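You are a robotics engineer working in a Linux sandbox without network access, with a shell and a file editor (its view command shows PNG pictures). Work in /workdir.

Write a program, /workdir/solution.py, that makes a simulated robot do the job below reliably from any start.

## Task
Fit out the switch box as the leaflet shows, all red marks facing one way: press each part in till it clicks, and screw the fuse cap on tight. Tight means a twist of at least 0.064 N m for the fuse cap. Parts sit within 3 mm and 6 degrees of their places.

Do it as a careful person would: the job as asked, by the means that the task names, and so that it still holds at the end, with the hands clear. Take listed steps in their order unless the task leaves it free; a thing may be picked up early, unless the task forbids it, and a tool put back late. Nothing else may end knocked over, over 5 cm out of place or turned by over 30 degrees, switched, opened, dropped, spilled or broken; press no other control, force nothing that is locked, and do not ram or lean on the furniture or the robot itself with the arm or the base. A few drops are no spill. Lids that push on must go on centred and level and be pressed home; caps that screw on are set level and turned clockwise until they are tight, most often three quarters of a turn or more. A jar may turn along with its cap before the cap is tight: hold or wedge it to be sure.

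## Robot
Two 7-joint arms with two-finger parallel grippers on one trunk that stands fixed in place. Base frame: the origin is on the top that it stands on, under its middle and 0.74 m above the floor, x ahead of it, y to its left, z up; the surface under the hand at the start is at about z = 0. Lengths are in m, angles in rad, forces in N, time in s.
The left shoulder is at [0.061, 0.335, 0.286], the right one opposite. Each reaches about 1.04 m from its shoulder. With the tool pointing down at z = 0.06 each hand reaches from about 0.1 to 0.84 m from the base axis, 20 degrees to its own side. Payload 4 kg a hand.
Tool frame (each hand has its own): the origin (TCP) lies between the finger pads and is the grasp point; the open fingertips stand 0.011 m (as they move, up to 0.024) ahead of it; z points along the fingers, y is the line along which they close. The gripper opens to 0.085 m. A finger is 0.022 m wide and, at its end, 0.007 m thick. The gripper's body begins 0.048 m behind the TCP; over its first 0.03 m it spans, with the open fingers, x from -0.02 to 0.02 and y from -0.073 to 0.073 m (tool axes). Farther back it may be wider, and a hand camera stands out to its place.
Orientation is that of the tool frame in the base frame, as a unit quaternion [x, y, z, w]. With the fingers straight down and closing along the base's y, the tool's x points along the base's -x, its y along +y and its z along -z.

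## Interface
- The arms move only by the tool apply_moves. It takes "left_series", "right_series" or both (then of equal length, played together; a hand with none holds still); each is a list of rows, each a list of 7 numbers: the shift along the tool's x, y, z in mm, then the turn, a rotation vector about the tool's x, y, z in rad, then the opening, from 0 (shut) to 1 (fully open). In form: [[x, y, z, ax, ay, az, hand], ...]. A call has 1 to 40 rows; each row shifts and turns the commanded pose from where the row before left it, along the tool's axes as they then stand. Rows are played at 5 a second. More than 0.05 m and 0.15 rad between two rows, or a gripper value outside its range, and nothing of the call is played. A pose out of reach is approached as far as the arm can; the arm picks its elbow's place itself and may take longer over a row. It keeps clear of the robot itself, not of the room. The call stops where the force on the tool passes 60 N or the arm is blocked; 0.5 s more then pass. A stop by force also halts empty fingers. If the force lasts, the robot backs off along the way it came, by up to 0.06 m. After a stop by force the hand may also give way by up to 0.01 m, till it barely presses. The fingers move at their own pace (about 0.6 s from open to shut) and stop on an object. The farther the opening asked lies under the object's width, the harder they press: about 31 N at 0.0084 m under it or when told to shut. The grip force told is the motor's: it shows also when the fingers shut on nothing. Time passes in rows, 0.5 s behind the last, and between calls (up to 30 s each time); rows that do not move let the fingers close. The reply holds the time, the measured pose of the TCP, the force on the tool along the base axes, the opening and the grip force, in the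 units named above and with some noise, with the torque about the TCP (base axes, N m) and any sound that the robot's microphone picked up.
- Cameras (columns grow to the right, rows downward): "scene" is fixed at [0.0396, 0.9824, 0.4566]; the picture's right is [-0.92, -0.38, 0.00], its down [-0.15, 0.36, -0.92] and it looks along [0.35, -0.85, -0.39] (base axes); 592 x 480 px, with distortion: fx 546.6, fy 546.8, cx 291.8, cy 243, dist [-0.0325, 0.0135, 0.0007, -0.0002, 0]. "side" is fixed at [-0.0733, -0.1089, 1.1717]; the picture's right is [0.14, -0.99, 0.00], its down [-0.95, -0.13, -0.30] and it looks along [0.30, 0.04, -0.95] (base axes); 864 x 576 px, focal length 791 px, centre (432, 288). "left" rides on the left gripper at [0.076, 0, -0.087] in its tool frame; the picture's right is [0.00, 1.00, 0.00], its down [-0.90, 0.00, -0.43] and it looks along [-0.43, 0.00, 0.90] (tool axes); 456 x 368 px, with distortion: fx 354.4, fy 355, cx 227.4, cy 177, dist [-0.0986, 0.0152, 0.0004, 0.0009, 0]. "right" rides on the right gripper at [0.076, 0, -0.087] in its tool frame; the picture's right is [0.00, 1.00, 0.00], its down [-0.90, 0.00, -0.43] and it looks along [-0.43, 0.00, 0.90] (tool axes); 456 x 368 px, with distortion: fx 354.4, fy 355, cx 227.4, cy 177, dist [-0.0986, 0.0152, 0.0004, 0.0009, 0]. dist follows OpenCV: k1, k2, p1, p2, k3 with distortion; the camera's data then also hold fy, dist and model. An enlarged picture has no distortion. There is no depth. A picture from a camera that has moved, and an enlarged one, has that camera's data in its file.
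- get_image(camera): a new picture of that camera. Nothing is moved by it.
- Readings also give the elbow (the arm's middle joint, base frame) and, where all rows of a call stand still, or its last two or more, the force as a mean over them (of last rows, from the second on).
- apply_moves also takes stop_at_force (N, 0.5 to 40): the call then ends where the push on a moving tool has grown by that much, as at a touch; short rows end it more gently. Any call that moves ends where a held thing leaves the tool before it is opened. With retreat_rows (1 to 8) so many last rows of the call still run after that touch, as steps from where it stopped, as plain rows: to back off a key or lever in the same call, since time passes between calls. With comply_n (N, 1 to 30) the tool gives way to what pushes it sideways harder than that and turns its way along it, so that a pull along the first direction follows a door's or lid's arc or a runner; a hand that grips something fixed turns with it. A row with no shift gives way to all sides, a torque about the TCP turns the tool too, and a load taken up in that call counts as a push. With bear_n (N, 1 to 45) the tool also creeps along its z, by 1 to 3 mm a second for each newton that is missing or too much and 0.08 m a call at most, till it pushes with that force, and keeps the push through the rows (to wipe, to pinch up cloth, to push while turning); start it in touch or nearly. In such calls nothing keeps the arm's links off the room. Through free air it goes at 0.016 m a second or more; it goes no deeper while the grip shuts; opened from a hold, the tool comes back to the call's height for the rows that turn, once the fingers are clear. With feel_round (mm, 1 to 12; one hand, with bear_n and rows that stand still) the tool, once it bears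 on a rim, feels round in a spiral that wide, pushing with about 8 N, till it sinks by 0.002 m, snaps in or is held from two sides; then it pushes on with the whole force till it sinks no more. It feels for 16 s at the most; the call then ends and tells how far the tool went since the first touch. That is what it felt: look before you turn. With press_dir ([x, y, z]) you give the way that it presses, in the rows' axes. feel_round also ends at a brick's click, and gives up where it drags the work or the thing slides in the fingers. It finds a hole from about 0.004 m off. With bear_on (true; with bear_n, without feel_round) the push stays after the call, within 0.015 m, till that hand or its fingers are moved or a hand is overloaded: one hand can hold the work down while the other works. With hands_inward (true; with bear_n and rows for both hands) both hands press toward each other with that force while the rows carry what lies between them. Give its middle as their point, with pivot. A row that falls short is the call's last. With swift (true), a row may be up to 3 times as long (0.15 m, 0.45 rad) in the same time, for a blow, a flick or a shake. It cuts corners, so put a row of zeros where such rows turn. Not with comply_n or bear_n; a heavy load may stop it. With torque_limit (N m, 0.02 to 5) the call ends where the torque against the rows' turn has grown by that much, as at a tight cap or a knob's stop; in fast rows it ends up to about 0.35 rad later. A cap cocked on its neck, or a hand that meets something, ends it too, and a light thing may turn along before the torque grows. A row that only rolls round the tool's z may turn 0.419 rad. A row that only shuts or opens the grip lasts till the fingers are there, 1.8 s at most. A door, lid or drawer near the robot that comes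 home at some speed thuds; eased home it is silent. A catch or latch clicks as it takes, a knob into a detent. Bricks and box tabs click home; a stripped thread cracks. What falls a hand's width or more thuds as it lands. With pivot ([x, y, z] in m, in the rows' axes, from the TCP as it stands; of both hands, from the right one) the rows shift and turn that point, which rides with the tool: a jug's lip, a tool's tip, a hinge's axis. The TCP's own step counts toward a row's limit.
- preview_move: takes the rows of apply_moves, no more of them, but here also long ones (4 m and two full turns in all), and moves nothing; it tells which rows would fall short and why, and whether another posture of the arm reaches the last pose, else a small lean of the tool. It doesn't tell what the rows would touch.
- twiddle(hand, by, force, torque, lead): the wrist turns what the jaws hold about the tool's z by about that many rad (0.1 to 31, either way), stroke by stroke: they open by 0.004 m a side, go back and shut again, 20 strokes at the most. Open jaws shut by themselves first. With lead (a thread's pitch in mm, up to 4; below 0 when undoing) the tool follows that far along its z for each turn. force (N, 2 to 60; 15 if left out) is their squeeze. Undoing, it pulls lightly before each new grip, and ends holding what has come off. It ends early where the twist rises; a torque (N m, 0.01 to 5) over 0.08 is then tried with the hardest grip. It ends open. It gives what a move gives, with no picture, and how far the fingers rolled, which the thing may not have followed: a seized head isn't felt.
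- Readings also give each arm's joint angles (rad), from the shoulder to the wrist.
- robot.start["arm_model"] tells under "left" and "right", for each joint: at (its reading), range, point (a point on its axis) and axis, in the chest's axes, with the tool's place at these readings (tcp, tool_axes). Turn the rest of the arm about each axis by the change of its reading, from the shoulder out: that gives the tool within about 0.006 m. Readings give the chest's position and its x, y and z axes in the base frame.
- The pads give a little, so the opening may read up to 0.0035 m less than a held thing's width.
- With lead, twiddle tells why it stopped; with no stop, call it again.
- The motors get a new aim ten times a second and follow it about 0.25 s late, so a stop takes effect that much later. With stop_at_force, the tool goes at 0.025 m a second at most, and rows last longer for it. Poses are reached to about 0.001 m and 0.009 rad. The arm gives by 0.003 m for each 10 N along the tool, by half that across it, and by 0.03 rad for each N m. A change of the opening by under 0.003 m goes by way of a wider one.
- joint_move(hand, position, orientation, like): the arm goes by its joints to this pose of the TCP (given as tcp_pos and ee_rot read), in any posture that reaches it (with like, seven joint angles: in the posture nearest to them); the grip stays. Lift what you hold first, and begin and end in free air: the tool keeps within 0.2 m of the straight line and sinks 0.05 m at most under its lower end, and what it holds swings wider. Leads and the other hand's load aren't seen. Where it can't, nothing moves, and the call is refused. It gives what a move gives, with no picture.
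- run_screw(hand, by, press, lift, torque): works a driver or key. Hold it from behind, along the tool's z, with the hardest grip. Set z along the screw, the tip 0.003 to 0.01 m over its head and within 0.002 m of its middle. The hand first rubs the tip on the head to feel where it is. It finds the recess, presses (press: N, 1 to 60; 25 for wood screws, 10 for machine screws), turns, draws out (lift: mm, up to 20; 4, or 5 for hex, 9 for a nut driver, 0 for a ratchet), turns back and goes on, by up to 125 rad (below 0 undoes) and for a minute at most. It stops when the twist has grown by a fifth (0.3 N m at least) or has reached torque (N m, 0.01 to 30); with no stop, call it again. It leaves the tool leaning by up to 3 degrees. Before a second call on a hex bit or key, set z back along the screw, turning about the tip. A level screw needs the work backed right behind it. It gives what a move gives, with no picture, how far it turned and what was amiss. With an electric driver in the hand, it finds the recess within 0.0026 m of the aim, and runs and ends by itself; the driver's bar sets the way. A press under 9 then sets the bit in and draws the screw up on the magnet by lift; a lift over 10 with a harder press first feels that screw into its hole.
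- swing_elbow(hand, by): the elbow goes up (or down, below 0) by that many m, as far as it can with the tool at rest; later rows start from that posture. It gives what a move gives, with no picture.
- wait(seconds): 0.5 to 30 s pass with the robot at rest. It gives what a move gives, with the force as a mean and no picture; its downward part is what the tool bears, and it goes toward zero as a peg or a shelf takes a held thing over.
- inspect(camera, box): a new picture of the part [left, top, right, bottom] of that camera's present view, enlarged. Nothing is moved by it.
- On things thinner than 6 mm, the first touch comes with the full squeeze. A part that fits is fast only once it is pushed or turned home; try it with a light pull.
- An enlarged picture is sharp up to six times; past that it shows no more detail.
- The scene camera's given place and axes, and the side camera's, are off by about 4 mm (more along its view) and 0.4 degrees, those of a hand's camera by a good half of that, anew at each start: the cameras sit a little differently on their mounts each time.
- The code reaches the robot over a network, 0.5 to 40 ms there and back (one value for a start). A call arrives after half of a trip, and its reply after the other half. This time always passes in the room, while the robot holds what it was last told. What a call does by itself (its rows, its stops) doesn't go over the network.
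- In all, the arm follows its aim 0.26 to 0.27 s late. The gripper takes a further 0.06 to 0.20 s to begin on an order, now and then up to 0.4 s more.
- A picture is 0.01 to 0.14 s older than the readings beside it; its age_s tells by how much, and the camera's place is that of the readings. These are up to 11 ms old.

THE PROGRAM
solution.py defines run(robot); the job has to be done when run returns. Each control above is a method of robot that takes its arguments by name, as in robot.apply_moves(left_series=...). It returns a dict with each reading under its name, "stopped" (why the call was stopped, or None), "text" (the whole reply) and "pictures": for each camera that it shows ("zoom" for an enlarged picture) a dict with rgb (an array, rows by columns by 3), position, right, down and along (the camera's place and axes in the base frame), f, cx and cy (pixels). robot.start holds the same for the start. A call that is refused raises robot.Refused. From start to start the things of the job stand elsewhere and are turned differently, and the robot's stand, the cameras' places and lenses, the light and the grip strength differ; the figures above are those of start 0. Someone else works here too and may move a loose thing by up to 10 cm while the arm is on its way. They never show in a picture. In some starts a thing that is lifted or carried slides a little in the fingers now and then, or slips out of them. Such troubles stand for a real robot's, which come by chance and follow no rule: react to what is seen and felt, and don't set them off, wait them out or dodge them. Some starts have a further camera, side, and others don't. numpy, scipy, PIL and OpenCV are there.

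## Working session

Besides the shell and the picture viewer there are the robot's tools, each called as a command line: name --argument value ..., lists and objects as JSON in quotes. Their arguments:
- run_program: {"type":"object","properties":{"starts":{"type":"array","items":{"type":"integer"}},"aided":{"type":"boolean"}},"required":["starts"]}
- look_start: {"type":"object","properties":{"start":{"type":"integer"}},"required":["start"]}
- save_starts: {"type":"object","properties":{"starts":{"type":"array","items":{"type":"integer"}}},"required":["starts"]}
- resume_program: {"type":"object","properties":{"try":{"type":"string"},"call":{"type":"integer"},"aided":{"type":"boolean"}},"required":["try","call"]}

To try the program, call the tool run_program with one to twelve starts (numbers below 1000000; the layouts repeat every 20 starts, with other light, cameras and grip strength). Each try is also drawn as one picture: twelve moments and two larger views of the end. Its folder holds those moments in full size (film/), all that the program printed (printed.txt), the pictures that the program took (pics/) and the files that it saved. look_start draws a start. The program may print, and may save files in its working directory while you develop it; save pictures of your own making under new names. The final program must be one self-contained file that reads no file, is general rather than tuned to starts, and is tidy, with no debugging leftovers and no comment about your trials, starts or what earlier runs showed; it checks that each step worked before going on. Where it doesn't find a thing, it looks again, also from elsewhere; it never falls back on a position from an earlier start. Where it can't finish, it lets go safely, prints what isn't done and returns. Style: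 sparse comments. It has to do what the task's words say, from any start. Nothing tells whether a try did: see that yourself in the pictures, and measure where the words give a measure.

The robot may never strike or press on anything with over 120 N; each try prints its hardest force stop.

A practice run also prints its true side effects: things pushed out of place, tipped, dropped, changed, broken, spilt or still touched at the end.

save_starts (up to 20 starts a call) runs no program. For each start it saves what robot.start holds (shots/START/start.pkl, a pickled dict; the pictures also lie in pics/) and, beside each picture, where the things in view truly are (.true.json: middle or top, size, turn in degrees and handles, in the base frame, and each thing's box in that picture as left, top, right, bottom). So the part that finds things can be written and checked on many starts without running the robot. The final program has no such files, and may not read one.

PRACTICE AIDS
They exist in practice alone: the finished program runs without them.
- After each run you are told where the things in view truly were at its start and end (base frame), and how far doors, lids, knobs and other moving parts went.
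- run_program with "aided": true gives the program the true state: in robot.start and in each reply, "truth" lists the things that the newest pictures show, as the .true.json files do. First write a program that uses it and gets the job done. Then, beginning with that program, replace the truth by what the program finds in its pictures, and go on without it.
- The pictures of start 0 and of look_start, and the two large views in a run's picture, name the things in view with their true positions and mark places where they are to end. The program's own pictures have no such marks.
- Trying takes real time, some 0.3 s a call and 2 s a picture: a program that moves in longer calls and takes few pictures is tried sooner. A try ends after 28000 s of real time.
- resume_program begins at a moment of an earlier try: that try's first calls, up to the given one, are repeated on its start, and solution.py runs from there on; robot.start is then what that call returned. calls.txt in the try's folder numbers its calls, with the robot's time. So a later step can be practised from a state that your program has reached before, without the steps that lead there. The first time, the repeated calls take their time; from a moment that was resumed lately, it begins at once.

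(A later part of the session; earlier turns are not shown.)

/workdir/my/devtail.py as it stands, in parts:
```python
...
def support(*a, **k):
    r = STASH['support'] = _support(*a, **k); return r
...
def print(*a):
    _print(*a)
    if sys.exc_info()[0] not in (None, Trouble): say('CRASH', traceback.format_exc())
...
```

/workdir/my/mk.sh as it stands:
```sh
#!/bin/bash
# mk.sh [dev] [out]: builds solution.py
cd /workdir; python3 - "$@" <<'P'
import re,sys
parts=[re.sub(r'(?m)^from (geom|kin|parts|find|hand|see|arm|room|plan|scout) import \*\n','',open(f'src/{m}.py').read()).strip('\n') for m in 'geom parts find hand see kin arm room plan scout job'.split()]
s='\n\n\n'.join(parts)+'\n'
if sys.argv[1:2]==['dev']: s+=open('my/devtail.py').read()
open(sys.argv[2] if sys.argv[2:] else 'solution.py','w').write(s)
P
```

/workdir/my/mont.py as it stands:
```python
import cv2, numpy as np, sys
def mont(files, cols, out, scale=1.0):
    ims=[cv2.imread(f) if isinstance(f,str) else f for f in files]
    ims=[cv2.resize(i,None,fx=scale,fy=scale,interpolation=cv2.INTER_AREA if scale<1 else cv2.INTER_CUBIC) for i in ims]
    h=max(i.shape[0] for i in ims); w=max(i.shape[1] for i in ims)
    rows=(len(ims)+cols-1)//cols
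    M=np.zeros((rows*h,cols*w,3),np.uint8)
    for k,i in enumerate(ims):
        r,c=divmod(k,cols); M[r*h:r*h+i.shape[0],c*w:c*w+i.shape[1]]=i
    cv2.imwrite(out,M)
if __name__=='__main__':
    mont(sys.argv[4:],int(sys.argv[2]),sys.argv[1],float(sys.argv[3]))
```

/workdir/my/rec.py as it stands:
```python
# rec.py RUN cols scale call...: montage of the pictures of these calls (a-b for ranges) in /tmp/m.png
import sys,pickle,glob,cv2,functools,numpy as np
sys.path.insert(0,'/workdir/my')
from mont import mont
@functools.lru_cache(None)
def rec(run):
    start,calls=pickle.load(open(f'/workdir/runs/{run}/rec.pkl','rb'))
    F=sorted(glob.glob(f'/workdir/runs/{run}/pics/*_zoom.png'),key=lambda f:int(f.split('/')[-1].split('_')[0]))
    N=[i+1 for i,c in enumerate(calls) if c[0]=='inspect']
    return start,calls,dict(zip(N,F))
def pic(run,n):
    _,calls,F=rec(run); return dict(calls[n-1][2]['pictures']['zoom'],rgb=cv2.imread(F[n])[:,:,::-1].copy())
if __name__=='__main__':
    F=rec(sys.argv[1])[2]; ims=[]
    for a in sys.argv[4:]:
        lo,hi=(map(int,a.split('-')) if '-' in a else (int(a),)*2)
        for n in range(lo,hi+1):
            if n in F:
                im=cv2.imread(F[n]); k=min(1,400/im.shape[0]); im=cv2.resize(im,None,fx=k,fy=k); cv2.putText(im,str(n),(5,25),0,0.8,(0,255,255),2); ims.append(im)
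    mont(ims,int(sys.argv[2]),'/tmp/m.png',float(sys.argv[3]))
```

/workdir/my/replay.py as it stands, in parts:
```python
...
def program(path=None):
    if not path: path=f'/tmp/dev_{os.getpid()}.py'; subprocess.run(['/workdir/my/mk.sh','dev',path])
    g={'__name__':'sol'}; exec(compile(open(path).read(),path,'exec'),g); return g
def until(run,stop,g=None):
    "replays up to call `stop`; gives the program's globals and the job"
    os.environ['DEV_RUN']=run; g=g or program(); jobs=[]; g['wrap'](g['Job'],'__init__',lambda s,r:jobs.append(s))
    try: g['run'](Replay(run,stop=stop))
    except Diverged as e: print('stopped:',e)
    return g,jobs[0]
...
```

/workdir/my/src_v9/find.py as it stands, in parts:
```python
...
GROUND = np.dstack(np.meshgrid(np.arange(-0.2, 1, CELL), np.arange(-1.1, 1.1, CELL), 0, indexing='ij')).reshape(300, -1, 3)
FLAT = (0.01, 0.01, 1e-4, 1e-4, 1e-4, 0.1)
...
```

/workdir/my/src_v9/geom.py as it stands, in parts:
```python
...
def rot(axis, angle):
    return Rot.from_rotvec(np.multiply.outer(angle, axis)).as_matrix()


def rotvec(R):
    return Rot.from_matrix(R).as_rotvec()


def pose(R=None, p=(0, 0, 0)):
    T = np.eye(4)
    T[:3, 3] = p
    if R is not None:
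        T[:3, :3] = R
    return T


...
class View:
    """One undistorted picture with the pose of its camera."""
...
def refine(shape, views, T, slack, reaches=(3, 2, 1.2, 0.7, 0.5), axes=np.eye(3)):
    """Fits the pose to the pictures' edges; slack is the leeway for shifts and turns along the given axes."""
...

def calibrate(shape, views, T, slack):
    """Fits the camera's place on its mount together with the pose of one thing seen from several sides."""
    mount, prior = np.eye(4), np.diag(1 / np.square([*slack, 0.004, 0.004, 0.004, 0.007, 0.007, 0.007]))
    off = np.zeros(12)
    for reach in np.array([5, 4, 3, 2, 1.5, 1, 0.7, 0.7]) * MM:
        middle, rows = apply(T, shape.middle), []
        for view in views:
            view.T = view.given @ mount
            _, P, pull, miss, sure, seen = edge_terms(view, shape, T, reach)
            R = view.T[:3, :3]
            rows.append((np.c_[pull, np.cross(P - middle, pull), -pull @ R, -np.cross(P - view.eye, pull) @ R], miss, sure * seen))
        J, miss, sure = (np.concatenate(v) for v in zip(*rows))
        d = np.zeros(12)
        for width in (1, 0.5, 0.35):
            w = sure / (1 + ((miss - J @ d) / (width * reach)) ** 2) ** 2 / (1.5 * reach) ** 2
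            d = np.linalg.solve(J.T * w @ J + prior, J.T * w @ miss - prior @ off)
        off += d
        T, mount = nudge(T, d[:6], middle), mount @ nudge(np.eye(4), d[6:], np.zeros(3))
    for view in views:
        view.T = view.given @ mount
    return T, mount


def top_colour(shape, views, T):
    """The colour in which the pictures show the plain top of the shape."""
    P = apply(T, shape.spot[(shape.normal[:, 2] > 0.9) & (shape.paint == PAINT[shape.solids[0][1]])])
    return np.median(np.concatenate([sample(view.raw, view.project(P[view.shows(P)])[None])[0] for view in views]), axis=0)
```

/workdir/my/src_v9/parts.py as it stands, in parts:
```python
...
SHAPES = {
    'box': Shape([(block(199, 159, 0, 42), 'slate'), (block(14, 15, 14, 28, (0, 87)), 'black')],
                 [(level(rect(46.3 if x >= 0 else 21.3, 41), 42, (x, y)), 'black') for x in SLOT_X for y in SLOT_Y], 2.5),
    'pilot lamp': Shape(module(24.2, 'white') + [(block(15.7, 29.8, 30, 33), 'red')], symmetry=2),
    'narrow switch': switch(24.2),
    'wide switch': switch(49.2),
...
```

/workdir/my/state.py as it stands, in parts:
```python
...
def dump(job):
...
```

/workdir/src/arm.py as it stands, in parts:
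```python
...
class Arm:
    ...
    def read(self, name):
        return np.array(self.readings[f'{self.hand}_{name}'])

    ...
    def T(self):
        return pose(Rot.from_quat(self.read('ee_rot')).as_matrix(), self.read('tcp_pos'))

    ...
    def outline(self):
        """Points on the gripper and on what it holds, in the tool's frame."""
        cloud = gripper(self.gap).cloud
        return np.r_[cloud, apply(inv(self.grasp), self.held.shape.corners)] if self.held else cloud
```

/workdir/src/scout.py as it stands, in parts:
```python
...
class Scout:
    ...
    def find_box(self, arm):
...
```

```bash
cd /workdir; cat src/hand.py src/arm.py src/room.py src/plan.py
```

```text
from find import *

DOWN = np.diag([-1.0, 1, -1])
WIDEST = 0.085


def tip(gap):
    """How far the fingertips stand ahead of the TCP."""
    return np.sqrt(0.05715 ** 2 - (gap / 2 - 0.0049) ** 2) - 0.0325


@functools.lru_cache(None)
def gripper_mm(gap, whole):
    g, t = gap / 2, tip(gap * MM) / MM
    link = ((g + 2, t - 37.5), (g + 15, t - 32), (g + 32, t - 46), (61 + g / 4, -62), (61 + g / 4, -88), (10, -88), (10, -50))
    finger = [block(22, 6.5, t - 37.5, t, (0, g + 3.25)), block(14, 7, t - 37.5, t - 6.5, (0, g + 10)),
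              np.array([(x, y, z) for x in (-18, 18) for y, z in link])]
    body = [block(42, 84, -105, -48), lathe((39, -140), (39, -100), n=12), lathe((48, -250), (48, -140), n=12),
            block(24, 34, -125, -83, (-45, 0)), block(66, 28, -122, -83, (66, 0)), block(44, 86, -170, -136, (56, 0))]
    shape = Shape([(s, 'black') for s in finger + [s * [1, -1, 1] for s in finger] + body * whole], step=10)
    rims = np.array([(x, side * (g + y), t) for x in (-11, -5.5, 0, 5.5, 11) for y in (0, 6.5) for side in (-1, 1)])
    shape.cloud = np.r_[rims * MM, shape.corners, shape.cloud]
    return shape


def gripper(gap, whole=True):
    return gripper_mm(int(round(gap / MM)), whole)


def width(part, grasp):
    """The width of the part where the fingers close on it."""
    x, y, _ = apply(inv(grasp), np.r_[part.shape.corners, part.shape.cloud]).T
    return np.ptp(y[(np.abs(x) < 0.012) & (np.abs(y) < 0.035)])
from see import *
from kin import *

STILL = [0, 0, 0, 0, 0, 0]
SLIP_ALARM = 'left the tool'
THREAD = 2
# Balls that cover an arm: shares of foot, shoulder, elbow, wrist and TCP, and radius.
BALLS = np.array([[1 - s, s, 0, 0, 0, 0.055] for s in (0.2, 0.45, 0.7, 1)] + [[0, 1 - s, s, 0, 0, 0.06] for s in np.arange(1, 7) / 6]
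                 + [[0, 0, 1 - s, s, 0, 0.055] for s in np.arange(1, 6) / 5] + [[0, 0, 0, 1 - s, s, 0.05] for s in (0.2, 0.4)]
                 + [[0, 0, 0, 0.35, 0.65, 0.11], [0, 0, 0, 0.05, 0.95, 0.07]])


class Trouble(Exception):
    pass


class Refusal(Trouble):
    pass


class Arm:
    """One arm with its gripper and camera."""

    def __init__(self, robot, hand, readings):
        self.robot, self.hand, self.readings = robot, hand, readings
        self.chain = Chain(robot.start['arm_model'][hand], np.array(robot.start['chest position']))
        self.lens = robot.start['pictures'][hand]
        self.camera, self.mount, self.gain = inv(self.T) @ View(self.lens).given, np.eye(4), np.ones(3)
        self.aim, self.opening, self.home = self.T, WIDEST, None
        self.trail, self.barred = collections.deque([self.q], 12), []
        self.held = self.grasp = self.origin = None

    def read(self, name):
        return np.array(self.readings[f'{self.hand}_{name}'])

    @property
    def T(self):
        return pose(Rot.from_quat(self.read('ee_rot')).as_matrix(), self.read('tcp_pos'))

    @property
    def q(self):
        return self.read('joint angles')

    @property
    def gap(self):
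        return float(self.read('finger_gap'))

    @property
    def span(self):
        return width(self.held, self.grasp)

    @property
    def holding(self):
        return bool(self.held) and self.gap > max(self.span - 0.009, 0.0012)

    def call(self, control, **arguments):
        """Runs a control, counts the latches heard to take or give, and tells why it stopped, if it did."""
        try:
            reply = getattr(self.robot, control)(**arguments)
        except self.robot.Refused as refusal:
            raise Refusal(f'{control} refused: {refusal}') from None
        self.readings.update(reply)
        heard = ' '.join(line for line in reply['text'].splitlines() if line.startswith('heard'))
        self.readings['clicks'] += heard.count('snap') - heard.count('pop')
        if self.held:
            self.held.T = self.T @ inv(self.grasp)
            if not self.holding:
                self.aim = self.T
                raise Trouble(f'the {self.held.kind} slipped out of the fingers')
        return reply['stopped']

    def rows(self, rows, **options):
        series = [[*map(float, row), self.opening / WIDEST] for row in rows]
        stopped = self.call('apply_moves', **{f'{self.hand}_series': series}, **options)
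        for row in rows:
            self.aim = self.aim @ pose(Rot.from_rotvec(row[3:]).as_matrix(), np.array(row[:3]) * MM)
        if stopped or 'bear_n' in options:
            self.aim = self.T
        return stopped

    def line(self, T, step=0.03, **options):
        D = inv(self.aim) @ T
        turn = rotvec(D[:3, :3])
        n = min(int(max(np.linalg.norm(D[:3, 3]) / step, np.linalg.norm(turn) / 0.14)) + 1, 40)
        stopped = self.rows([[*Rot.from_rotvec(-turn * i / n).apply(D[:3, 3]) / n / MM, *turn / n] for i in range(n)], **options)
        return self.line(T, step, **options) if SLIP_ALARM in (stopped or '') else stopped

    def bear(self, force, rows=6, **options):
        """Pushes straight down, giving way sideways unless other options are given."""
        self.rows([STILL] * rows, bear_n=force, press_dir=(-self.T[2, :3]).tolist(), **options or {'comply_n': 1})

    def grip(self, opening):
        if opening != self.opening:
            self.opening = float(np.clip(opening, 0, WIDEST))
            self.rows([STILL])

    def twiddle(self, by, force, **options):
        stopped = self.call('twiddle', hand=self.hand, by=by, force=force, lead=THREAD * np.sign(by), **options)
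        self.aim, self.opening = self.T, self.gap
        return stopped

    def go(self, T, q=None):
        if q is None:
            (q,), (valid,) = self.chain.solve(T[None], 0.01)
            if not valid:
                raise Trouble('out of reach')
        stopped = self.call('joint_move', hand=self.hand, position=T[:3, 3].tolist(), like=q.tolist(),
                            orientation=Rot.from_matrix(T[:3, :3]).as_quat().tolist())
        self.aim = self.T if stopped else T
        self.trail.append(q)
        if SLIP_ALARM in (stopped or ''):
            self.go(T, q)
        elif stopped:
            raise Trouble(stopped)

    def picture(self, P=None, pad=0):
        """An undistorted picture of the whole view, or an enlarged one of the points P."""
        size = np.array(self.lens['rgb'].shape[1::-1])
        low, high = np.zeros(2), size
        if P is not None:
            c = apply(inv(self.T @ self.camera @ self.mount), P)
            x = np.clip(c[:, :2] / c[:, 2:], -1, 1)
            uv = x * (1 + self.lens.get('dist', [0])[0] * (x ** 2).sum(1, keepdims=True)) * self.lens['f'] + [self.lens['cx'], self.lens['cy']]
            pad = pad / c[:, 2].mean() * self.lens['f']
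            low, high = np.clip(uv.min(0) - pad, 0, size - 40), np.clip(uv.max(0) + pad, 40, size)
        return View(self.robot.inspect(camera=self.hand, box=[int(v) for v in (*low, *high)])['pictures']['zoom'], self.mount, self.gain)

    def body(self, q):
        """The centres of the arm's balls and the tool's poses in postures q."""
        L = self.chain.links(q)
        T = L[:, 6] @ self.chain.tool
        joints = [L[:, j, :3, :3] @ self.chain.point[j] + L[:, j, :3, 3] for j in (1, 3, 5)]
        return BALLS[:, :5] @ np.stack([joints[0] * (X + Y), *joints, T[:, :3, 3]], 1), T

    def outline(self):
        """Points on the gripper and on what it holds, in the tool's frame."""
        cloud = gripper(self.gap).cloud
        return np.r_[cloud, apply(inv(self.grasp), self.held.shape.corners)] if self.held else cloud
from arm import *

HIGH = 0.125
# The robot refuses to bring its arms closer together than this.
ARMS_APART = 0.011
SHELF_DEPTH, SHELF_HEIGHT = 0.25, 0.75


def carried(T, P):
    return P @ T[..., :3, :3].swapaxes(-1, -2) + T[..., None, :3, 3]


def backed(T, distance):
    return T @ pose(p=-distance * Z)


def lifted(T, height):
    T = T.copy()
    T[..., 2, 3] += height
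    return T


def aloft(T, outline):
    """The tool's poses raised till hand and load pass over all that lies on the table."""
    return lifted(T, np.maximum(HIGH - carried(T, outline)[..., 2].min(-1), 0))


def shortest(length, passable):
    """The shortest way from node 0 to node 1 by passable edges, which are only checked as needed."""
    passable = functools.lru_cache(None)(passable)
    for _ in range(400):
        way, before = [0], dijkstra(length, indices=1, return_predecessors=True)[1]
        while before[way[-1]] >= 0:
            way.append(before[way[-1]])
        blocked = next((edge for edge in zip(way, way[1:]) if not passable(*edge)), None)
        if not blocked:
            return way if way[-1] == 1 else None
        length[blocked] = length[blocked[::-1]] = np.inf


class Room:
    """What stands where, and how the arms get about in it."""

    def __init__(self, robot):
        self.readings = dict(robot.start, clicks=0)
        self.arms = [Arm(robot, hand, self.readings) for hand in ('left', 'right')]
        self.things = [Thing('trunk', np.eye(4))] + [Thing('arm base', pose(p=arm.chain.shoulder * (X + Y))) for arm in self.arms]
        self.table, self.box, self.active = np.array([[-1.0, -1], [1, 1]]), None, self.arms[0]

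    @property
    def clicks(self):
        return self.readings['clicks']

    def of(self, *kinds):
        return [thing for thing in self.things if thing.kind in kinds]

    def floor(self, p):
        return 0.004 * any(np.abs(apply(inv(tray.T), p)).max() < 0.155 for tray in self.of('tray'))

    def on_box(self, part):
        P = apply(inv(self.box.T) @ part.T, part.shape.cloud)
        return ((np.abs(P[:, :2]) < (0.095, 0.075)).all(1) & (P[:, 2] > 0.02)).any()

    def other(self, arm):
        return self.arms[arm is self.arms[0]]

    def spare(self, arm, q, outline):
        """For each posture, the least distance from walls, tall things and the robot itself."""
        other = self.other(arm)
        balls, T = arm.body(q)
        P = np.concatenate([balls[:, 5:-2], carried(T, outline)], 1)
        r = np.r_[BALLS[5:-2, 5], np.zeros(len(outline))]
        x, y, z = np.moveaxis(P, 2, 0)
        (_, right), (back, left) = self.table
        room = [back - 0.01 - x, y - right - 0.01, left + 0.05 - y, np.maximum(back - SHELF_DEPTH - x, SHELF_HEIGHT - z), z - 0.03 + (r == 0)]
        for thing in self.of('leaflet', 'trunk'):
            room.append(thing.distance(P.reshape(-1, 3)).reshape(x.shape))
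        there = other.body((other.q if other.home is None else other.home[1])[None])[0][0]
        apart = (np.linalg.norm(P[:, :, None] - there, axis=3) - BALLS[:, 5]).min(2)
        room.append(apart - ARMS_APART * (apart - r < ARMS_APART))
        room.append((np.linalg.norm(P[:, :, None] - balls[:, None, :8], axis=3) - BALLS[:8, 5]).min(2) - 0.015 + (np.arange(len(r)) < 8))
        return (np.min(room, 0) - r).min(1)

    def clearance(self, T, gap, skip=None):
        """The least distance of the gripper at pose T from the table and the things on it."""
        hand = gripper(gap)
        points = apply(T, hand.cloud)
        least = points[:, 2].min()
        for thing in self.things:
            if thing is not skip and thing.solid and np.linalg.norm(thing.middle - T[:3, 3]) < thing.shape.radius + 0.26:
                P = apply(inv(T) @ thing.T, thing.shape.cloud)
                P = P[((P > hand.corners.min(0) - 0.01) & (P < hand.corners.max(0) + 0.01)).all(1)]
                near = points[np.linalg.norm(points - thing.middle, axis=1) < thing.shape.radius + 0.01]
                least = min(least, hand.distance(P).min(initial=1), thing.distance(near).min(initial=1))
        return least

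    def passable(self, arm, a, b, outline, leeway):
        """Whether the straight way between two postures is clear, or at least not much tighter than its ends."""
        way = np.linspace(a, b, int(np.abs(b - a).max() / 0.08) + 3)
        P = carried(arm.body(way)[1], outline)
        bow, low = np.linalg.norm(P[:, 0] - np.linspace(P[0, 0], P[-1, 0], len(P)), axis=1).max(), P[..., 2].min(1)
        if bow > 0.19 or low.min() < max(min(HIGH, low[0], low[-1]) - 0.02, min(low[0], low[-1]) - 0.045):
            return False
        spare = self.spare(arm, way, outline)
        return spare.min() > min(0.02, spare[0] - leeway, spare[-1] - leeway)

    def route(self, arm, T, refused=()):
        """A short clear way by the joints to pose T, as poses with their postures, with no leg like a refused one."""
        chain, outline, rng = arm.chain, arm.outline(), np.random.default_rng(len(arm.barred))
        ends = np.array([arm.T, T] + [lifted(end, h) for end in (arm.T, T) for h in (0.08, 0.18)])
        known, valid = chain.solve(ends)
        if not valid[1]:
            return None
        known[0], valid[0] = arm.q, True
        hubs = np.tile(chain.solve(pose(DOWN, chain.shoulder + [0.3, 0, 0.04])[None])[0], (9, 1))
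        hubs[:, 0], hubs[:, 6] = np.linspace(-2, 2, 9), known[:2, 6].mean()
        for count, leeway in ((0, 0.003), (100, 0.003), (300, 0.012)):
            mixed = rng.dirichlet([1, 1, 1], count) @ [*known[:2], hubs[4]] + rng.normal(0, [0.5, 0.3, 0, 0.3, 0.1, 0.3, 0.2], (count, 7))
            q = np.r_[known[valid], hubs, np.array(arm.trail)[:count], mixed.clip(*(chain.range + [0.1, -0.1]).T)]
            poses = np.r_[ends[valid], arm.body(q[valid.sum():])[1]]
            spare = self.spare(arm, q, outline)
            keep = (spare > 0.02) & (carried(poses, outline)[..., 2].min(1) > HIGH - 0.001)
            keep[:valid.sum()] = spare[:valid.sum()] > min(0.02, *spare[:2] - leeway)
            q, poses = q[keep], poses[keep]
            length = np.abs(q[:, None] - q).max(2) + 0.3
            for a, b in refused:
                length[np.ix_(np.abs(q - a).max(1) < 0.25, np.abs(q - b).max(1) < 0.25)] = np.inf
            way = shortest(np.maximum(length, length.T), lambda i, j: self.passable(arm, q[i], q[j], outline, leeway))
            if way:
                return [(poses[i], q[i]) for i in way[1:]]

    def rise(self, arm):
        T = aloft(arm.aim, arm.outline())
        if T[2, 3] > arm.aim[2, 3] + 0.003 and arm.line(T):
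            raise Trouble(arm.readings['stopped'])

    def move(self, arm, T):
        self.rise(arm)
        refused = []
        while len(refused) < 7 and (way := self.route(arm, T, refused)):
            try:
                for stop, q in way:
                    arm.go(stop, q)
                return
            except Refusal:
                refused.append((arm.q, q))
        arm.barred.append(arm.chain.solve(T[None])[0][0])
        raise Trouble('no clear way')

    def park(self, arm):
        if arm.home is not None and np.abs(arm.q - arm.home[1]).max() > 0.1:
            self.move(arm, arm.home[0])

    def travel(self, arm, T):
        """Brings the tool to T from above, with the other arm out of the way."""
        self.park(self.other(arm))
        self.active = arm
        above = aloft(T, arm.outline())
        self.move(arm, above)
        if above[2, 3] > T[2, 3] + 0.001:
            arm.go(T)

    def choose_homes(self):
        for arm, side in zip(self.arms, (1, -1)):
            R = rot(Z, side * np.linspace(0, 1.6, 17))
            T = np.array([pose(turn @ rot(Z, np.pi) @ DOWN, arm.chain.shoulder + turn @ [0.26, 0, 0.04]) for turn in R])
            q, valid = arm.chain.solve(T)
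            away = np.minimum(np.linalg.norm(T[:, :2, 3] - self.box.middle[:2], axis=1), 0.5) - 0.001 * np.arange(len(T))
            k = np.argmax(away - 10 * np.maximum(0.04 - self.spare(arm, q, arm.outline()), 0) - 10 * ~valid)
            arm.home = T[k], q[k]
from room import *

# Heights of the grip above the foot (mm) for fitting a part, the most that the tool may lean then (degrees), and other heights.
HOLDS = {kind: ([25.5], 20, [14, 5]) for kind in PARTS} | {
    'frame': ([8.5], 20, []), 'fuse': ([25.5, 28], 90, [16, 5]), 'knob': ([9.5], 20, [4.5]), 'fuse cap': ([12.5, 17.5], 20, [5]),
    'adaptor': ([32.5, 39], 60, [22]), 'night lamp': ([26.5, 31], 60, [21, 49])}
LEANS = np.radians([0, -8, 8, -16, 16, *range(30, 181, 15), *range(-165, -20, 15)])
# How far the fingertips reach past the point gripped, how far aside on the pads it lies (mm), and how little that is liked.
BITES, CORNER_BITES = [(4.5, 0, 0), (2.5, 0, 0.4), (8, 0, 0.3)], [(1.4, -9.3, 1), (1.4, 9.3, 1)]
ROUND = ('fuse', 'knob', 'fuse cap')
# Parts with a rocker or pins, which are not gripped from foot to top.
DELICATE = ('narrow switch', 'wide switch', 'adaptor', 'night lamp')
TOP_HEAVY = ('fuse', 'adaptor', 'night lamp')
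STAND_OFF = 0.1


def level_turn(part):
    """The turn about its axis that brings a lying round part's y level."""
    return np.arctan2(part.T[2, 1], part.T[2, 0]) if part.kind in ROUND and abs(part.T[2, 2]) < 0.99 else 0


def pinches(part, fitting):
    """Ways to pinch the part: axes whose y is the line of closing, the point gripped, the width there, and how little it is liked."""
    (heights, _, others), rounded = HOLDS[part.kind], part.kind in ROUND
    for turn in level_turn(part) + np.arange(0, 24, 1 if rounded else 6) * np.pi / 12:
        A, on_ribs = rot(Z, turn), (part.kind == 'knob') * np.cos(KNOB_RIBS * turn / 2) ** 2
        along, across = np.ptp(part.shape.corners @ A[:, :2], axis=0)
        for height, aside in itertools.product(heights + others * (not fitting), [0] if rounded else [0, -1, 1, -2, 2] + [-4, 4] * (not fitting)):
            p, dislike = A[:, 0] * aside * along / 10 + height * MM * Z, 0.3 * abs(aside) + 0.06 * abs(height - heights[0]) + 0.6 * on_ribs
            if across < 0.07:
                yield A, p, across, dislike
            if part.kind == 'frame' and not fitting and abs(aside) < 2:
                yield from ((A, p + side * A[:, 1] * (across - BAR) / 2, BAR, dislike + 10 * across) for side in (-1, 1))
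    if not fitting and part.kind not in DELICATE + ('frame',) and abs(part.T[2, 2]) < 0.7:
        top = rot(Z, np.arctan2(part.T[2, 1], part.T[2, 0]) + np.pi / 2)
        for side in (-1, 1):
            yield top @ rot(X, np.pi / 2) @ rot(Z, (1 + side) * np.pi / 2), part.shape.middle, 2 * part.shape.middle[2], 1


def grasps(part, fitting, floor):
    """Tool poses in the part's frame that grip it, to fit it or only to move it, and how little each is to be liked."""
    leans = LEANS[np.abs(LEANS) < np.radians(HOLDS[part.kind][1] + 1)] if fitting else LEANS
    bites = BITES + CORNER_BITES * (part.kind == 'fuse' or part.kind in ROUND and not fitting)
    G, dislikes = [], []
    for A, p, across, dislike in pinches(part, fitting):
        for lean, R in zip(leans, A @ rot(Y, leans) @ DOWN):
            up = part.T[2, :3] @ R
            for depth, shift, more in bites:
                if up[2] < 0.05 and part.T[2] @ [*p, 1] + (up[0] * shift + up[2] * depth - 11 * abs(up[0])) * MM > floor:
                    G.append(pose(R, p + R @ [shift * MM, 0, depth * MM - tip(across)]))
                    dislikes.append(dislike + more + abs(lean))
    return np.reshape(G, (-1, 4, 4)), np.array(dislikes)


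def lowest(goals, G):
    """The height of the open gripper's lowest point, for each grasp and each of the part's poses."""
    ups, like = np.unique(goals[:, 2].round(5), axis=0, return_inverse=True)
    return (carried(G, gripper(WIDEST).corners) @ ups[:, :3].T + ups[:, 3]).min(1)[:, like.ravel()]


def stations(T, back):
    """The poses that the tool passes when it works at T."""
    return np.array([T, lifted(T, 0.11), backed(T, back), aloft(backed(T, back), gripper(WIDEST).corners)])


def strain(arm, T, back):
    """How awkward it is to work at about each tool pose and to come to it from back along the tool; infinite if it can't be done."""
    _, first, like = np.unique((T[:, :3] * [30, 30, 30, 40]).round().reshape(-1, 12), axis=0, return_index=True, return_inverse=True)
    T = T[first]
    cost, downward = np.full(len(T), np.inf), np.flatnonzero(T[:, 2, 2] < 0.05)
    for i in np.array_split(downward, len(downward) // 4000 + 1) if len(downward) else ():
        q, valid = arm.chain.solve(stations(T[i], back).reshape(-1, 4, 4))
        q, valid = q.reshape(4, -1, 7), valid.reshape(4, -1).all(0)
        slack = np.minimum(q - arm.chain.range[:, 0], arm.chain.range[:, 1] - q)
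        slack[..., 3] = np.minimum(slack[..., 3], q[..., 3] - 0.35)
        awkward = np.arccos(-T[i, 2, 2].clip(-1, 1)) + 2 * np.maximum(0.25 - slack.min((0, 2)), 0) + 0.05 * np.abs(q[0, :, 6])
        barred = sum((np.abs(q - posture)[..., :6].max(2) < 0.3).any(0) for posture in arm.barred)
        cost[i] = np.where(valid & (np.ptp(q, axis=0).max(1) < 1) & (barred < 3), awkward + 3 * barred, np.inf)
    return cost[like.ravel()]


class Planner:
    """Chooses the arm, the grasp and where a part is put."""

    def __init__(self, room):
        self.room = room

    def free(self, arm, T, gap, back):
        q, valid = arm.chain.solve(stations(T, back))
        return valid.all() and self.room.spare(arm, q[:1], gripper(gap).cloud)[0] > 0 and self.room.spare(arm, q[2:], gripper(WIDEST).cloud).min() > 0.01

    def opening(self, part, grasp):
        """How wide to open the fingers for the grasp, and the room that this leaves."""
        T, across = part.T @ grasp, width(part, grasp)
        shut = min(self.room.clearance(T, across + 0.002, part), self.room.clearance(backed(T, STAND_OFF), WIDEST) - 0.005)
        if shut < 0:
            return across, shut
        return max(((gap, min(shut, self.room.clearance(T, gap))) for gap in across + np.array([0.02, 0.014, 0.008])), key=lambda o: min(o[1], 0.006))

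    def can_put(self, arm, part, grasp, goal, least=0.0006):
        T, across = goal @ grasp, width(part, grasp)
        return all(self.room.clearance(T, gap, part) > least for gap in (across - 0.003, across + 0.007)) and self.free(arm, T, across, 0.05)

    def options(self, arms, G, cost, goals, goal_costs):
        """Arms, grasps and goals that are in reach, the best first."""
        found = []
        for arm, arm_cost in zip(arms, cost):
            i, k = np.nonzero(np.isfinite(arm_cost[:, None]) & (lowest(goals, G) > 0))
            total = arm_cost[i] + goal_costs[k] + strain(arm, goals[k] @ G[i], 0.05)
            found += [(total[n], arm, i[n], goals[k[n]]) for n in np.flatnonzero(np.isfinite(total))]
        return sorted(found, key=lambda option: option[0])

    def transfer(self, part, goals, goal_costs, fitting):
        """The best arm, grasp and goal to take the part to one of the goals, and their cost; None if there is no way."""
        G, dislike = grasps(part, fitting, self.room.floor(part.middle))
        cost = [dislike + strain(arm, part.T @ G, STAND_OFF) + 0.3 * (arm is not self.room.active) + part.failures(arm, G) for arm in self.room.arms]

        @functools.lru_cache(None)
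        def tightness(arm, i):
            gap, room = self.opening(part, G[i])
            return max(0.004 - room, 0) / 0.004 if room > 0.0006 and self.free(arm, part.T @ G[i], gap, STAND_OFF) else np.inf

        best, least = None, np.inf
        for total, arm, i, goal in self.options(self.room.arms, G, cost, goals, goal_costs):
            if total >= least:
                break
            if total + tightness(arm, i) < least and self.can_put(arm, part, G[i], goal):
                least = total + tightness(arm, i)
                best = arm, G[i], goal, least
        return best

    def goal(self, arm, goals, goal_costs):
        """The best of the goals for what the arm holds. The fingers may touch down just short of it."""
        for _, _, _, goal in self.options([arm], arm.grasp[None], np.zeros((1, 1)), goals, goal_costs):
            if self.can_put(arm, arm.held, arm.grasp, lifted(goal, 0.002), -0.0005):
                return goal

    def stroke(self, T, grasp):
        """The arm that best turns a part at T about its axis, the grasp to begin each stroke with, and the stroke's angle."""
        G, found = grasp @ [pose(R) for R in rot(Z, np.arange(84) * 0.1)], []
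        for arm in self.room.arms:
            q, valid = arm.chain.solve(T @ G)
            spare = self.room.spare(arm, q, gripper(0.036).cloud) * (valid & np.r_[True, np.abs(np.diff(q[:, 6])) < 1])
            cost = strain(arm, T @ G, 0.05) + 0.2 * (arm is not self.room.active)
            for i, n in itertools.product(range(63), range(5, 21)):
                least, roll = spare[i:i + n + 1].min(), np.abs(q[i:i + n + 1, 6]).max()
                if least > 0.005:
                    found.append((cost[i] + 0.2 * roll + 150 * max(0.02 - least, 0) - 0.1 * n, arm, G[i], 0.1 * n))
        return min(found, key=lambda option: option[0])[1:]

    def stages(self, part, tilts):
        """Poses, tilted by any of the angles, in which the part can be put down on free ground that both arms reach, and their costs."""
        room, rng = self.room, np.random.default_rng(len(part.failed))
        spots = GROUND[::5, ::5].reshape(-1, 3)
        spots = spots[((spots[:, :2] > room.table[0] + 0.1) & (spots[:, :2] < room.table[1] - 0.1)).all(1)]
        taken = np.concatenate([apply(t.T, t.shape.cloud) for t in room.things if t is not part])
        space = cKDTree(taken[taken[:, 2] > 0.006, :2]).query(spots[:, :2])[0] - part.shape.radius
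        reach = np.array([np.linalg.norm(spots[:, :2] - arm.chain.shoulder[:2], axis=1) for arm in room.arms])
        cost = 5 * np.maximum(np.abs(reach - 0.46) - 0.17, 0).sum(0) + 10 * np.maximum(0.06 - space, 0) + np.where(space < 0.01, np.inf, 0)
        cost += np.linalg.norm(spots - room.box.middle, axis=1)
        attitudes = np.unique([rot(axis, np.radians(tilt)).round(9) for tilt in tilts for axis in (X, -X, Y, -Y)], axis=0)
        R, goals, costs = (rot(Z, np.arange(8) * np.pi / 4)[:, None] @ attitudes @ rot(Z, -level_turn(part))).reshape(-1, 3, 3), [], []
        while len(goals) < 4 and np.isfinite(cost.min()):
            spot = spots[np.argmin(cost)]
            goals.append(resting(part.shape, R, spot[None] + room.floor(spot) * Z))
            costs.append(cost.min() + (np.abs(R[:, 2]).max(1) < 0.99) + rng.uniform(0, 0.3 * len(part.failed), len(R)))
            cost[np.linalg.norm(spots - spot, axis=1) < 0.1] = np.inf
        return np.reshape(goals, (-1, 4, 4)), np.ravel(costs)

    def staging(self, part):
        """A plan to put the part down on free ground: the right way up, else on its side, else upside down. It may tip the last bit."""
        tiers = ((0,) if part.kind in TOP_HEAVY else (0, 20), (90, 105), (180,))
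        for tilts in ((150,), (135,), (120,)) + tiers if part.inverted else tiers:
            if plan := self.transfer(part, *self.stages(part, tilts), False):
                return plan
```

```bash
cd /workdir/my; export OMP_NUM_THREADS=1 OPENBLAS_NUM_THREADS=1; cat > t80.py <<'E'
from replay import *
os.environ['DEV_RUN']='036_start100'
g=program()
cal=g['calibrate']; sup=g['support']; keep=[]
def c2(shape,views,T,slack):
    keep.append((shape,list(views),T.copy()))
    yaw=lambda T:np.degrees(np.arctan2(T[1,0],T[0,0]))
    print('start',T[:3,3].round(4),round(yaw(T),1),[round(sup(shape,[v],T,0.003)[0],2) for v in views])
    T2,m=cal(shape,views,T,slack)
    print('end',T2[:3,3].round(4),round(yaw(T2),1),[round(sup(shape,[v],T2)[0],2) for v in views],m[:3,3].round(4),g['rotvec'](m[:3,:3]).round(4))
    return T2,m
g['calibrate']=c2
g,job=until('036_start100',70,g)
import pickle
pickle.dump([( [dict(raw=v.raw,given=v.given,f=v.f,centre=v.centre) for v in views],T) for s,views,T in keep],open('/tmp/keep.pkl','wb'))
print('\n'.join(g['LOG'][:40]))
E
python3 t80.py
```

```text
start [ 0.4 -0.   0. ] -91.5 [np.float64(0.56), np.float64(0.44), np.float64(0.78), np.float64(0.76)]
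end [ 0.4 -0.   0. ] -91.8 [np.float64(0.39), np.float64(0.15), np.float64(0.57), np.float64(0.83)] [0. 0. 0.] [ 0. -0. -0.]
start [ 0.4 -0.   0. ] -92.0 [np.float64(1.0), np.float64(0.68), np.float64(0.42), np.float64(0.66)]
end [ 0.4 -0.   0. ] -92.1 [np.float64(0.85), np.float64(0.49), np.float64(0.11), np.float64(0.52)] [ 0. -0.  0.] [ 0. -0.  0.]
start [ 0.3 -0.   0. ] -91.8 [np.float64(0.89), np.float64(0.6), np.float64(0.36), np.float64(0.61)]
end [ 0.3 -0.   0. ] -91.4 [np.float64(0.84), np.float64(0.53), np.float64(0.17), np.float64(0.5)] [0. 0. 0.] [ 0.  0. -0.]
start [ 0.4 -0.   0. ] -92.1 [np.float64(1.0), np.float64(0.67), np.float64(0.44), np.float64(0.63)]
end [ 0.4 -0.   0. ] -92.2 [np.float64(0.85), np.float64(0.5), np.float64(0.15), np.float64(0.47)] [ 0. -0.  0.] [ 0. -0.  0.]
Trying again: the box was not made out.
stopped: end
  24   58.6 visit right [360.  -26.8  21. ] 0.42
  26   63.6 visit right [360.  -26.8  21. ] 0.3
  28   68.3 visit right [360.  -26.8  21. ] 0.42
  30   73.7 visit right [360.  -26.8  21. ] 0.3
  32   75.7 visit right [360.  -26.8  21. ] 0.42
  33   75.7 FOUND BOX [357.3 -25.    0. ] yaw -91.8 tilt 0.0 sup 0.96
  34   76.7 visit right [364.8 -25.2  21. ] 0.42
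  36   82.0 visit right [364.8 -25.2  21. ] 0.3
  38   86.7 visit right [364.8 -25.2  21. ] 0.42
  40   92.0 visit right [364.8 -25.2  21. ] 0.3
  42   94.0 visit right [364.8 -25.2  21. ] 0.42
  43   94.0 FOUND BOX [348.4 -23.2   0. ] yaw 87.5 tilt 0.0 sup 0.77
  44   95.1 visit right [340.9 -22.9  21. ] 0.42
  46  100.1 visit right [340.9 -22.9  21. ] 0.3
  48  104.8 visit right [340.9 -22.9  21. ] 0.42
  50  110.3 visit right [340.9 -22.9  21. ] 0.3
  52  112.4 visit right [340.9 -22.9  21. ] 0.42
  53  112.4 FOUND BOX [357.7 -25.    0. ] yaw -91.9 tilt 0.0 sup 0.97
  54  113.6 visit right [365.2 -25.3  21. ] 0.42
  56  118.8 visit right [365.2 -25.3  21. ] 0.3
  58  123.6 visit right [365.2 -25.3  21. ] 0.42
  60  128.9 visit right [365.2 -25.3  21. ] 0.3
  62  130.8 visit right [365.2 -25.3  21. ] 0.42
  63  130.8 FOUND BOX [348.3 -23.3   0. ] yaw 87.5 tilt 0.0 sup 0.78
  63  130.8 TROUBLE the box was not made out
```

```bash
cd /workdir/my; export OMP_NUM_THREADS=1 OPENBLAS_NUM_THREADS=1; cat > t81.py <<'E'
from replay import *
import rec as RC
from mont import mont
g=program(); globals().update({k:v for k,v in g.items() if k[0]!='_' and k!='print'})
np.set_printoptions(precision=2,suppress=True,linewidth=200)
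run='036_start100'
views=[View(RC.pic(run,n)) for n in (25,27,29,31)]
box=SHAPES['box']
truth=pose(rot(Z,np.radians(-92)),(0.361,-0.03,0))
ims=[]
for v in views:
    T=find_box(box,[v],GROUND[::3,::3][np.linalg.norm(GROUND[::3,::3]-truth[:3,3],axis=2)<0.05])
    T2=refine(box,[v],truth,FLAT,(12,8,5,3,2,1))
    print((v.eye*1000), T[:3,3]*1000,np.degrees(np.arctan2(T[1,0],T[0,0])),support(box,[v],T)[0],'|',T2[:3,3]*1000,np.degrees(np.arctan2(T2[1,0],T2[0,0])),support(box,[v],T2)[0])
    im=v.raw[:,:,::-1].copy()
    for uv in v.outline(box,truth)[2]: cv2.circle(im,tuple(int(x) for x in uv),1,(0,255,0),-1)
    ims.append(im)
mont(ims,2,'/tmp/m.png',0.8)
E
python3 t81.py; grep -h "calibrated\|mount" ../runs/036_start10*/log.txt | head -30
```

```text
[ 359.2 -206.1  400.1] [348.66 -23.25   0.02] -92.09756191695737 0.2783664591983438 | [364.73 -27.83   0.01] -94.04497243746198 0.1442820341573838
[487.8 -27.7 291.6] [346.2  -31.53  -0.  ] -91.93779378574426 0.367316228964519 | [358.22 -31.59   0.01] -91.90462589137216 0.31594414194101444
[359.4 151.8 400.1] [355.36 -36.75   0.02] -91.98626602951421 0.41232899426805464 | [355.49 -27.36   0.01] -92.15132188961772 0.27272136202164954
[232.1 -27.1 292.2] [358.08 -27.01   0.02] -91.67472901727687 0.36653369306121036 | [357.77 -29.54  -0.  ] -92.65247468713982 0.3638830532800896
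    return View(self.robot.inspect(camera=self.hand, box=[int(v) for v in (*low, *high)])['pictures']['zoom'], self.mount, self.gain)
```

View /tmp/m.png

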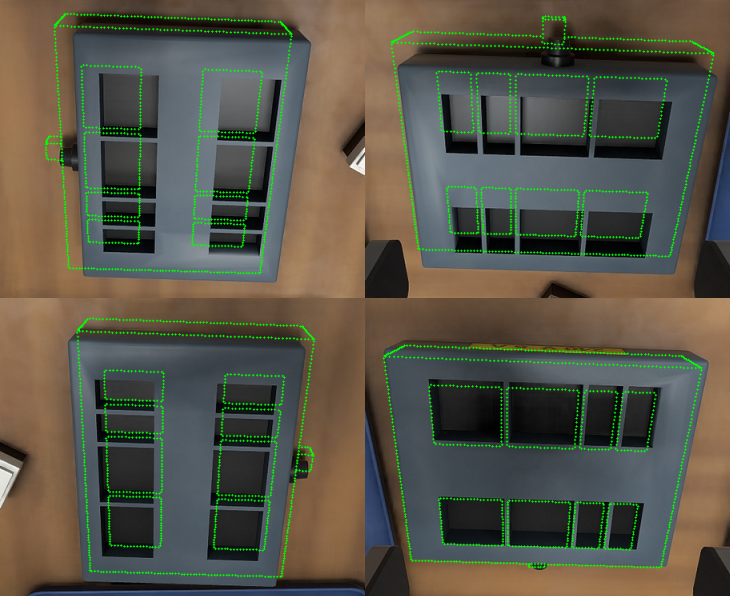

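```bash
cd /workdir/my; export OMP_NUM_THREADS=1 OPENBLAS_NUM_THREADS=1; cat > t82.py <<'E'
from replay import *
import rec as RC
g=program(); globals().update({k:v for k,v in g.items() if k[0]!='_' and k!='print'})
np.set_printoptions(precision=2,suppress=True,linewidth=200)
import inspect
run='036_start100'
box=SHAPES['box']
src=open('/workdir/src/geom.py').read()
s=src[src.index('def calibrate'):src.index('def top_colour')]
for calls in ((25,27,29,31),(35,37,39,41),(45,47,49,51)):
  views=[View(RC.pic(run,n)) for n in calls]
  for R in ([5,4,3,2,1.5,1,.7,.7],[10,8,6,5,4,3,2,1.5,1,.7,.7],[12,12,8,8,6,6,5,4,3,2,1.5,1,.7,.7]):
    exec(s.replace('[5, 4, 3, 2, 1.5, 1, 0.7, 0.7]',str(R)),globals())
    for p in ((0.3535,-0.03,0),(0.3573,-0.025,0)):
      T,m=calibrate(box,views,pose(rot(Z,np.radians(-92)),p),FLAT)
      print(len(R),T[:3,3]*1000,round(np.degrees(np.arctan2(T[1,0],T[0,0])),1),np.array([support(box,[v],T)[0] for v in views]),m[:3,3]*1000,np.degrees(rotvec(m[:3,:3])))
E
python3 t82.py; grep -h -i "calib" ../runs/036_start10*/log.txt | grep -v "def \|self\|File" | cut -c1-150| head -30
```

```text
8 [354.38 -30.54   0.  ] -92.3 [0.21 0.33 0.34 0.23] [-0.61 -2.35  1.21] [-0.5  -0.11  0.09]
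8 [356.03 -26.13   0.  ] -92.3 [0.39 0.18 0.53 0.82] [ 4.26 -0.45  5.22] [ 0.33 -0.48  0.25]
11 [351.75 -30.35   0.  ] -92.2 [0.83 0.92 0.92 0.82] [-0.39 -3.86  3.47] [ 0.43 -0.39  0.18]
11 [351.75 -30.35   0.  ] -92.2 [0.83 0.92 0.92 0.82] [-0.39 -3.86  3.47] [ 0.43 -0.39  0.18]
14 [351.75 -30.35   0.  ] -92.2 [0.83 0.93 0.92 0.82] [-0.39 -3.86  3.47] [ 0.43 -0.39  0.18]
14 [351.75 -30.35   0.  ] -92.2 [0.83 0.93 0.92 0.82] [-0.39 -3.86  3.47] [ 0.43 -0.39  0.18]
8 [354.64 -30.52   0.  ] -91.8 [0.54 0.65 0.18 0.3 ] [-1.12 -0.48  5.24] [ 0.39  0.04 -0.19]
8 [356.86 -25.85   0.  ] -92.3 [0.86 0.49 0.17 0.47] [ 2.03 -0.76  6.51] [ 0.02 -0.28  0.31]
11 [351.82 -30.45   0.  ] -92.2 [0.82 0.92 0.78 0.93] [-1.1  -4.75  3.8 ] [ 0.28 -0.27  0.25]
11 [351.82 -30.45   0.  ] -92.2 [0.82 0.92 0.77 0.93] [-1.1  -4.75  3.8 ] [ 0.28 -0.27  0.25]
14 [351.82 -30.45   0.  ] -92.2 [0.82 0.92 0.78 0.93] [-1.1  -4.75  3.8 ] [ 0.28 -0.27  0.25]
14 [351.82 -30.45   0.  ] -92.2 [0.82 0.92 0.77 0.93] [-1.1  -4.75  3.8 ] [ 0.28 -0.27  0.25]
8 [351.62 -30.32   0.  ] -92.0 [0.58 0.5  0.48 0.45] [-1.27 -2.17  6.26] [-0.37 -0.29 -0.07]
8 [356.63 -25.97   0.  ] -91.7 [0.37 0.14 0.53 0.84] [1.84 0.61 4.98] [ 0.48 -0.03 -0.29]
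11 [351.71 -30.36   0.  ] -92.2 [0.81 0.89 0.91 0.81] [-1.07 -3.7   3.36] [ 0.46 -0.27  0.18]
11 [351.71 -30.36   0.  ] -92.2 [0.81 0.89 0.91 0.81] [-1.07 -3.7   3.36] [ 0.46 -0.27  0.17]
14 [351.71 -30.36   0.  ] -92.2 [0.81 0.89 0.91 0.81] [-1.07 -3.7   3.36] [ 0.46 -0.27  0.18]
14 [351.71 -30.36   0.  ] -92.2 [0.81 0.89 0.91 0.81] [-1.07 -3.7   3.36] [ 0.46 -0.27  0.17]
  31   72.4 calib right [ 2.6 -1.3 -5.5] [ 0.3 -0.  -0.1] box [402.6  75.7   0. ] yaw -87.7 tilt 0.0 sup 0.87 gain 1.141 1.184 1.225
  40  106.2 calib left [0.6 0.5 2.6] [-0.  -0.   0.4] box [402.   75.5  -0.1] yaw -88.2 tilt 0.0 sup 0.85 gain 1.012 1.047 1.114
  31   73.1 calib right [-1.   1.6 -2.6] [0.2 0.1 0.1] box [303.2  23.5  -0.4] yaw -177.2 tilt 0.0 sup 0.85 gain 1.209 1.154 1.065
  40  102.0 calib left [2.4 0.6 3.1] [ 0.  -0.2  0.2] box [302.3  23.3  -0.4] yaw -177.6 tilt 0.0 sup 0.95 gain 1.266 1.169 1.077
  31   73.5 calib right [1.7 0.6 1.5] [ 0.1 -0.  -0.4] box [397.7  39.9  -0.2] yaw -90.9 tilt 0.0 sup 0.84 gain 0.9 0.968 1.032
  40   99.0 calib left [-1.7  0.5  0.8] [0. 0. 0.] box [397.3  40.9  -0.2] yaw -91.3 tilt 0.0 sup 0.89 gain 0.91 0.909 0.925
  31   73.8 calib right [-0.5  1.   3.9] [ 0.   0.1 -0.4] box [275.9  27.1  -0.1] yaw 76.0 tilt 0.0 sup 0.92 gain 0.942 1.0 1.021
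  40   99.9 calib left [-3.1 -3.4  2.4] [-0.1 -0.  -0.1] box [277.   26.6  -0.2] yaw 75.7 tilt 0.0 sup 0.84 gain 1.157 1.139 1.101
  31   71.3 calib right [-0.7 -0.4  1.8] [ 0.1  0.1 -0.1] box [408.5  57.5   0.3] yaw -86.4 tilt 0.0 sup 0.88 gain 1.125 1.084 1.089
  40   96.6 calib left [ 1.1  2.1 -4.9] [-0.  -0.   0.4] box [407.8  58.1   0.2] yaw -86.9 tilt 0.0 sup 0.97 gain 0.91 0.874 0.867
  31   72.2 calib right [ 0.   2.4 -2.1] [ 0.1 -0.   0. ] box [292.3 -73.   -0.3] yaw -41.4 tilt 0.0 sup 0.87 gain 1.095 1.098 1.101
  43  109.5 calib left [0.7 0.3 2.2] [ 0.1 -0.1 -0.3] box [292.3 -72.5  -0.2] yaw -41.6 tilt 0.0 sup 0.91 gain 1.095 1.111 1.126
  31   74.7 calib right [-0.2  0.6 -2.6] [0.1 0.1 0.1] box [370.7 120.3   0.1] yaw 13.7 tilt 0.0 sup 0.85 gain 1.012 0.989 0.925
  40  103.1 calib left [-1.4 -0.6  1. ] [ 0.1 -0.1 -0.2] box [370.1 119.6   0.1] yaw 13.9 tilt 0.0 sup 0.84 gain 1.08 1.098 1.065
  31   72.7 calib right [-1.6  2.5 -0.8] [ 0.3  0.4 -0.9] box [318.3 -78.4  -0.7] yaw -85.9 tilt 0.0 sup 0.83 gain 1.157 1.047 0.97
  40  107.2 calib left [ 1.5 -0.1 -2.6] [-0.  -0.1  0.3] box [317.2 -77.9  -0.7] yaw -87.2 tilt 0.0 sup 0.90 gain 1.052 0.957 0.907
  31   73.7 calib right [-1.9  0.3 -1.3] [-0.   0.2  0.2] box [258.   60.7  -0.2] yaw -84.2 tilt 0.0 sup 0.83 gain 1.328 1.304 1.307
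  40  103.1 calib left [-0.  -0.7 -3.3] [ 0.   0.1 -0. ] box [258.7  60.6  -0.1] yaw -84.0 tilt 0.0 sup 0.94 gain 1.286 1.268 1.307
```

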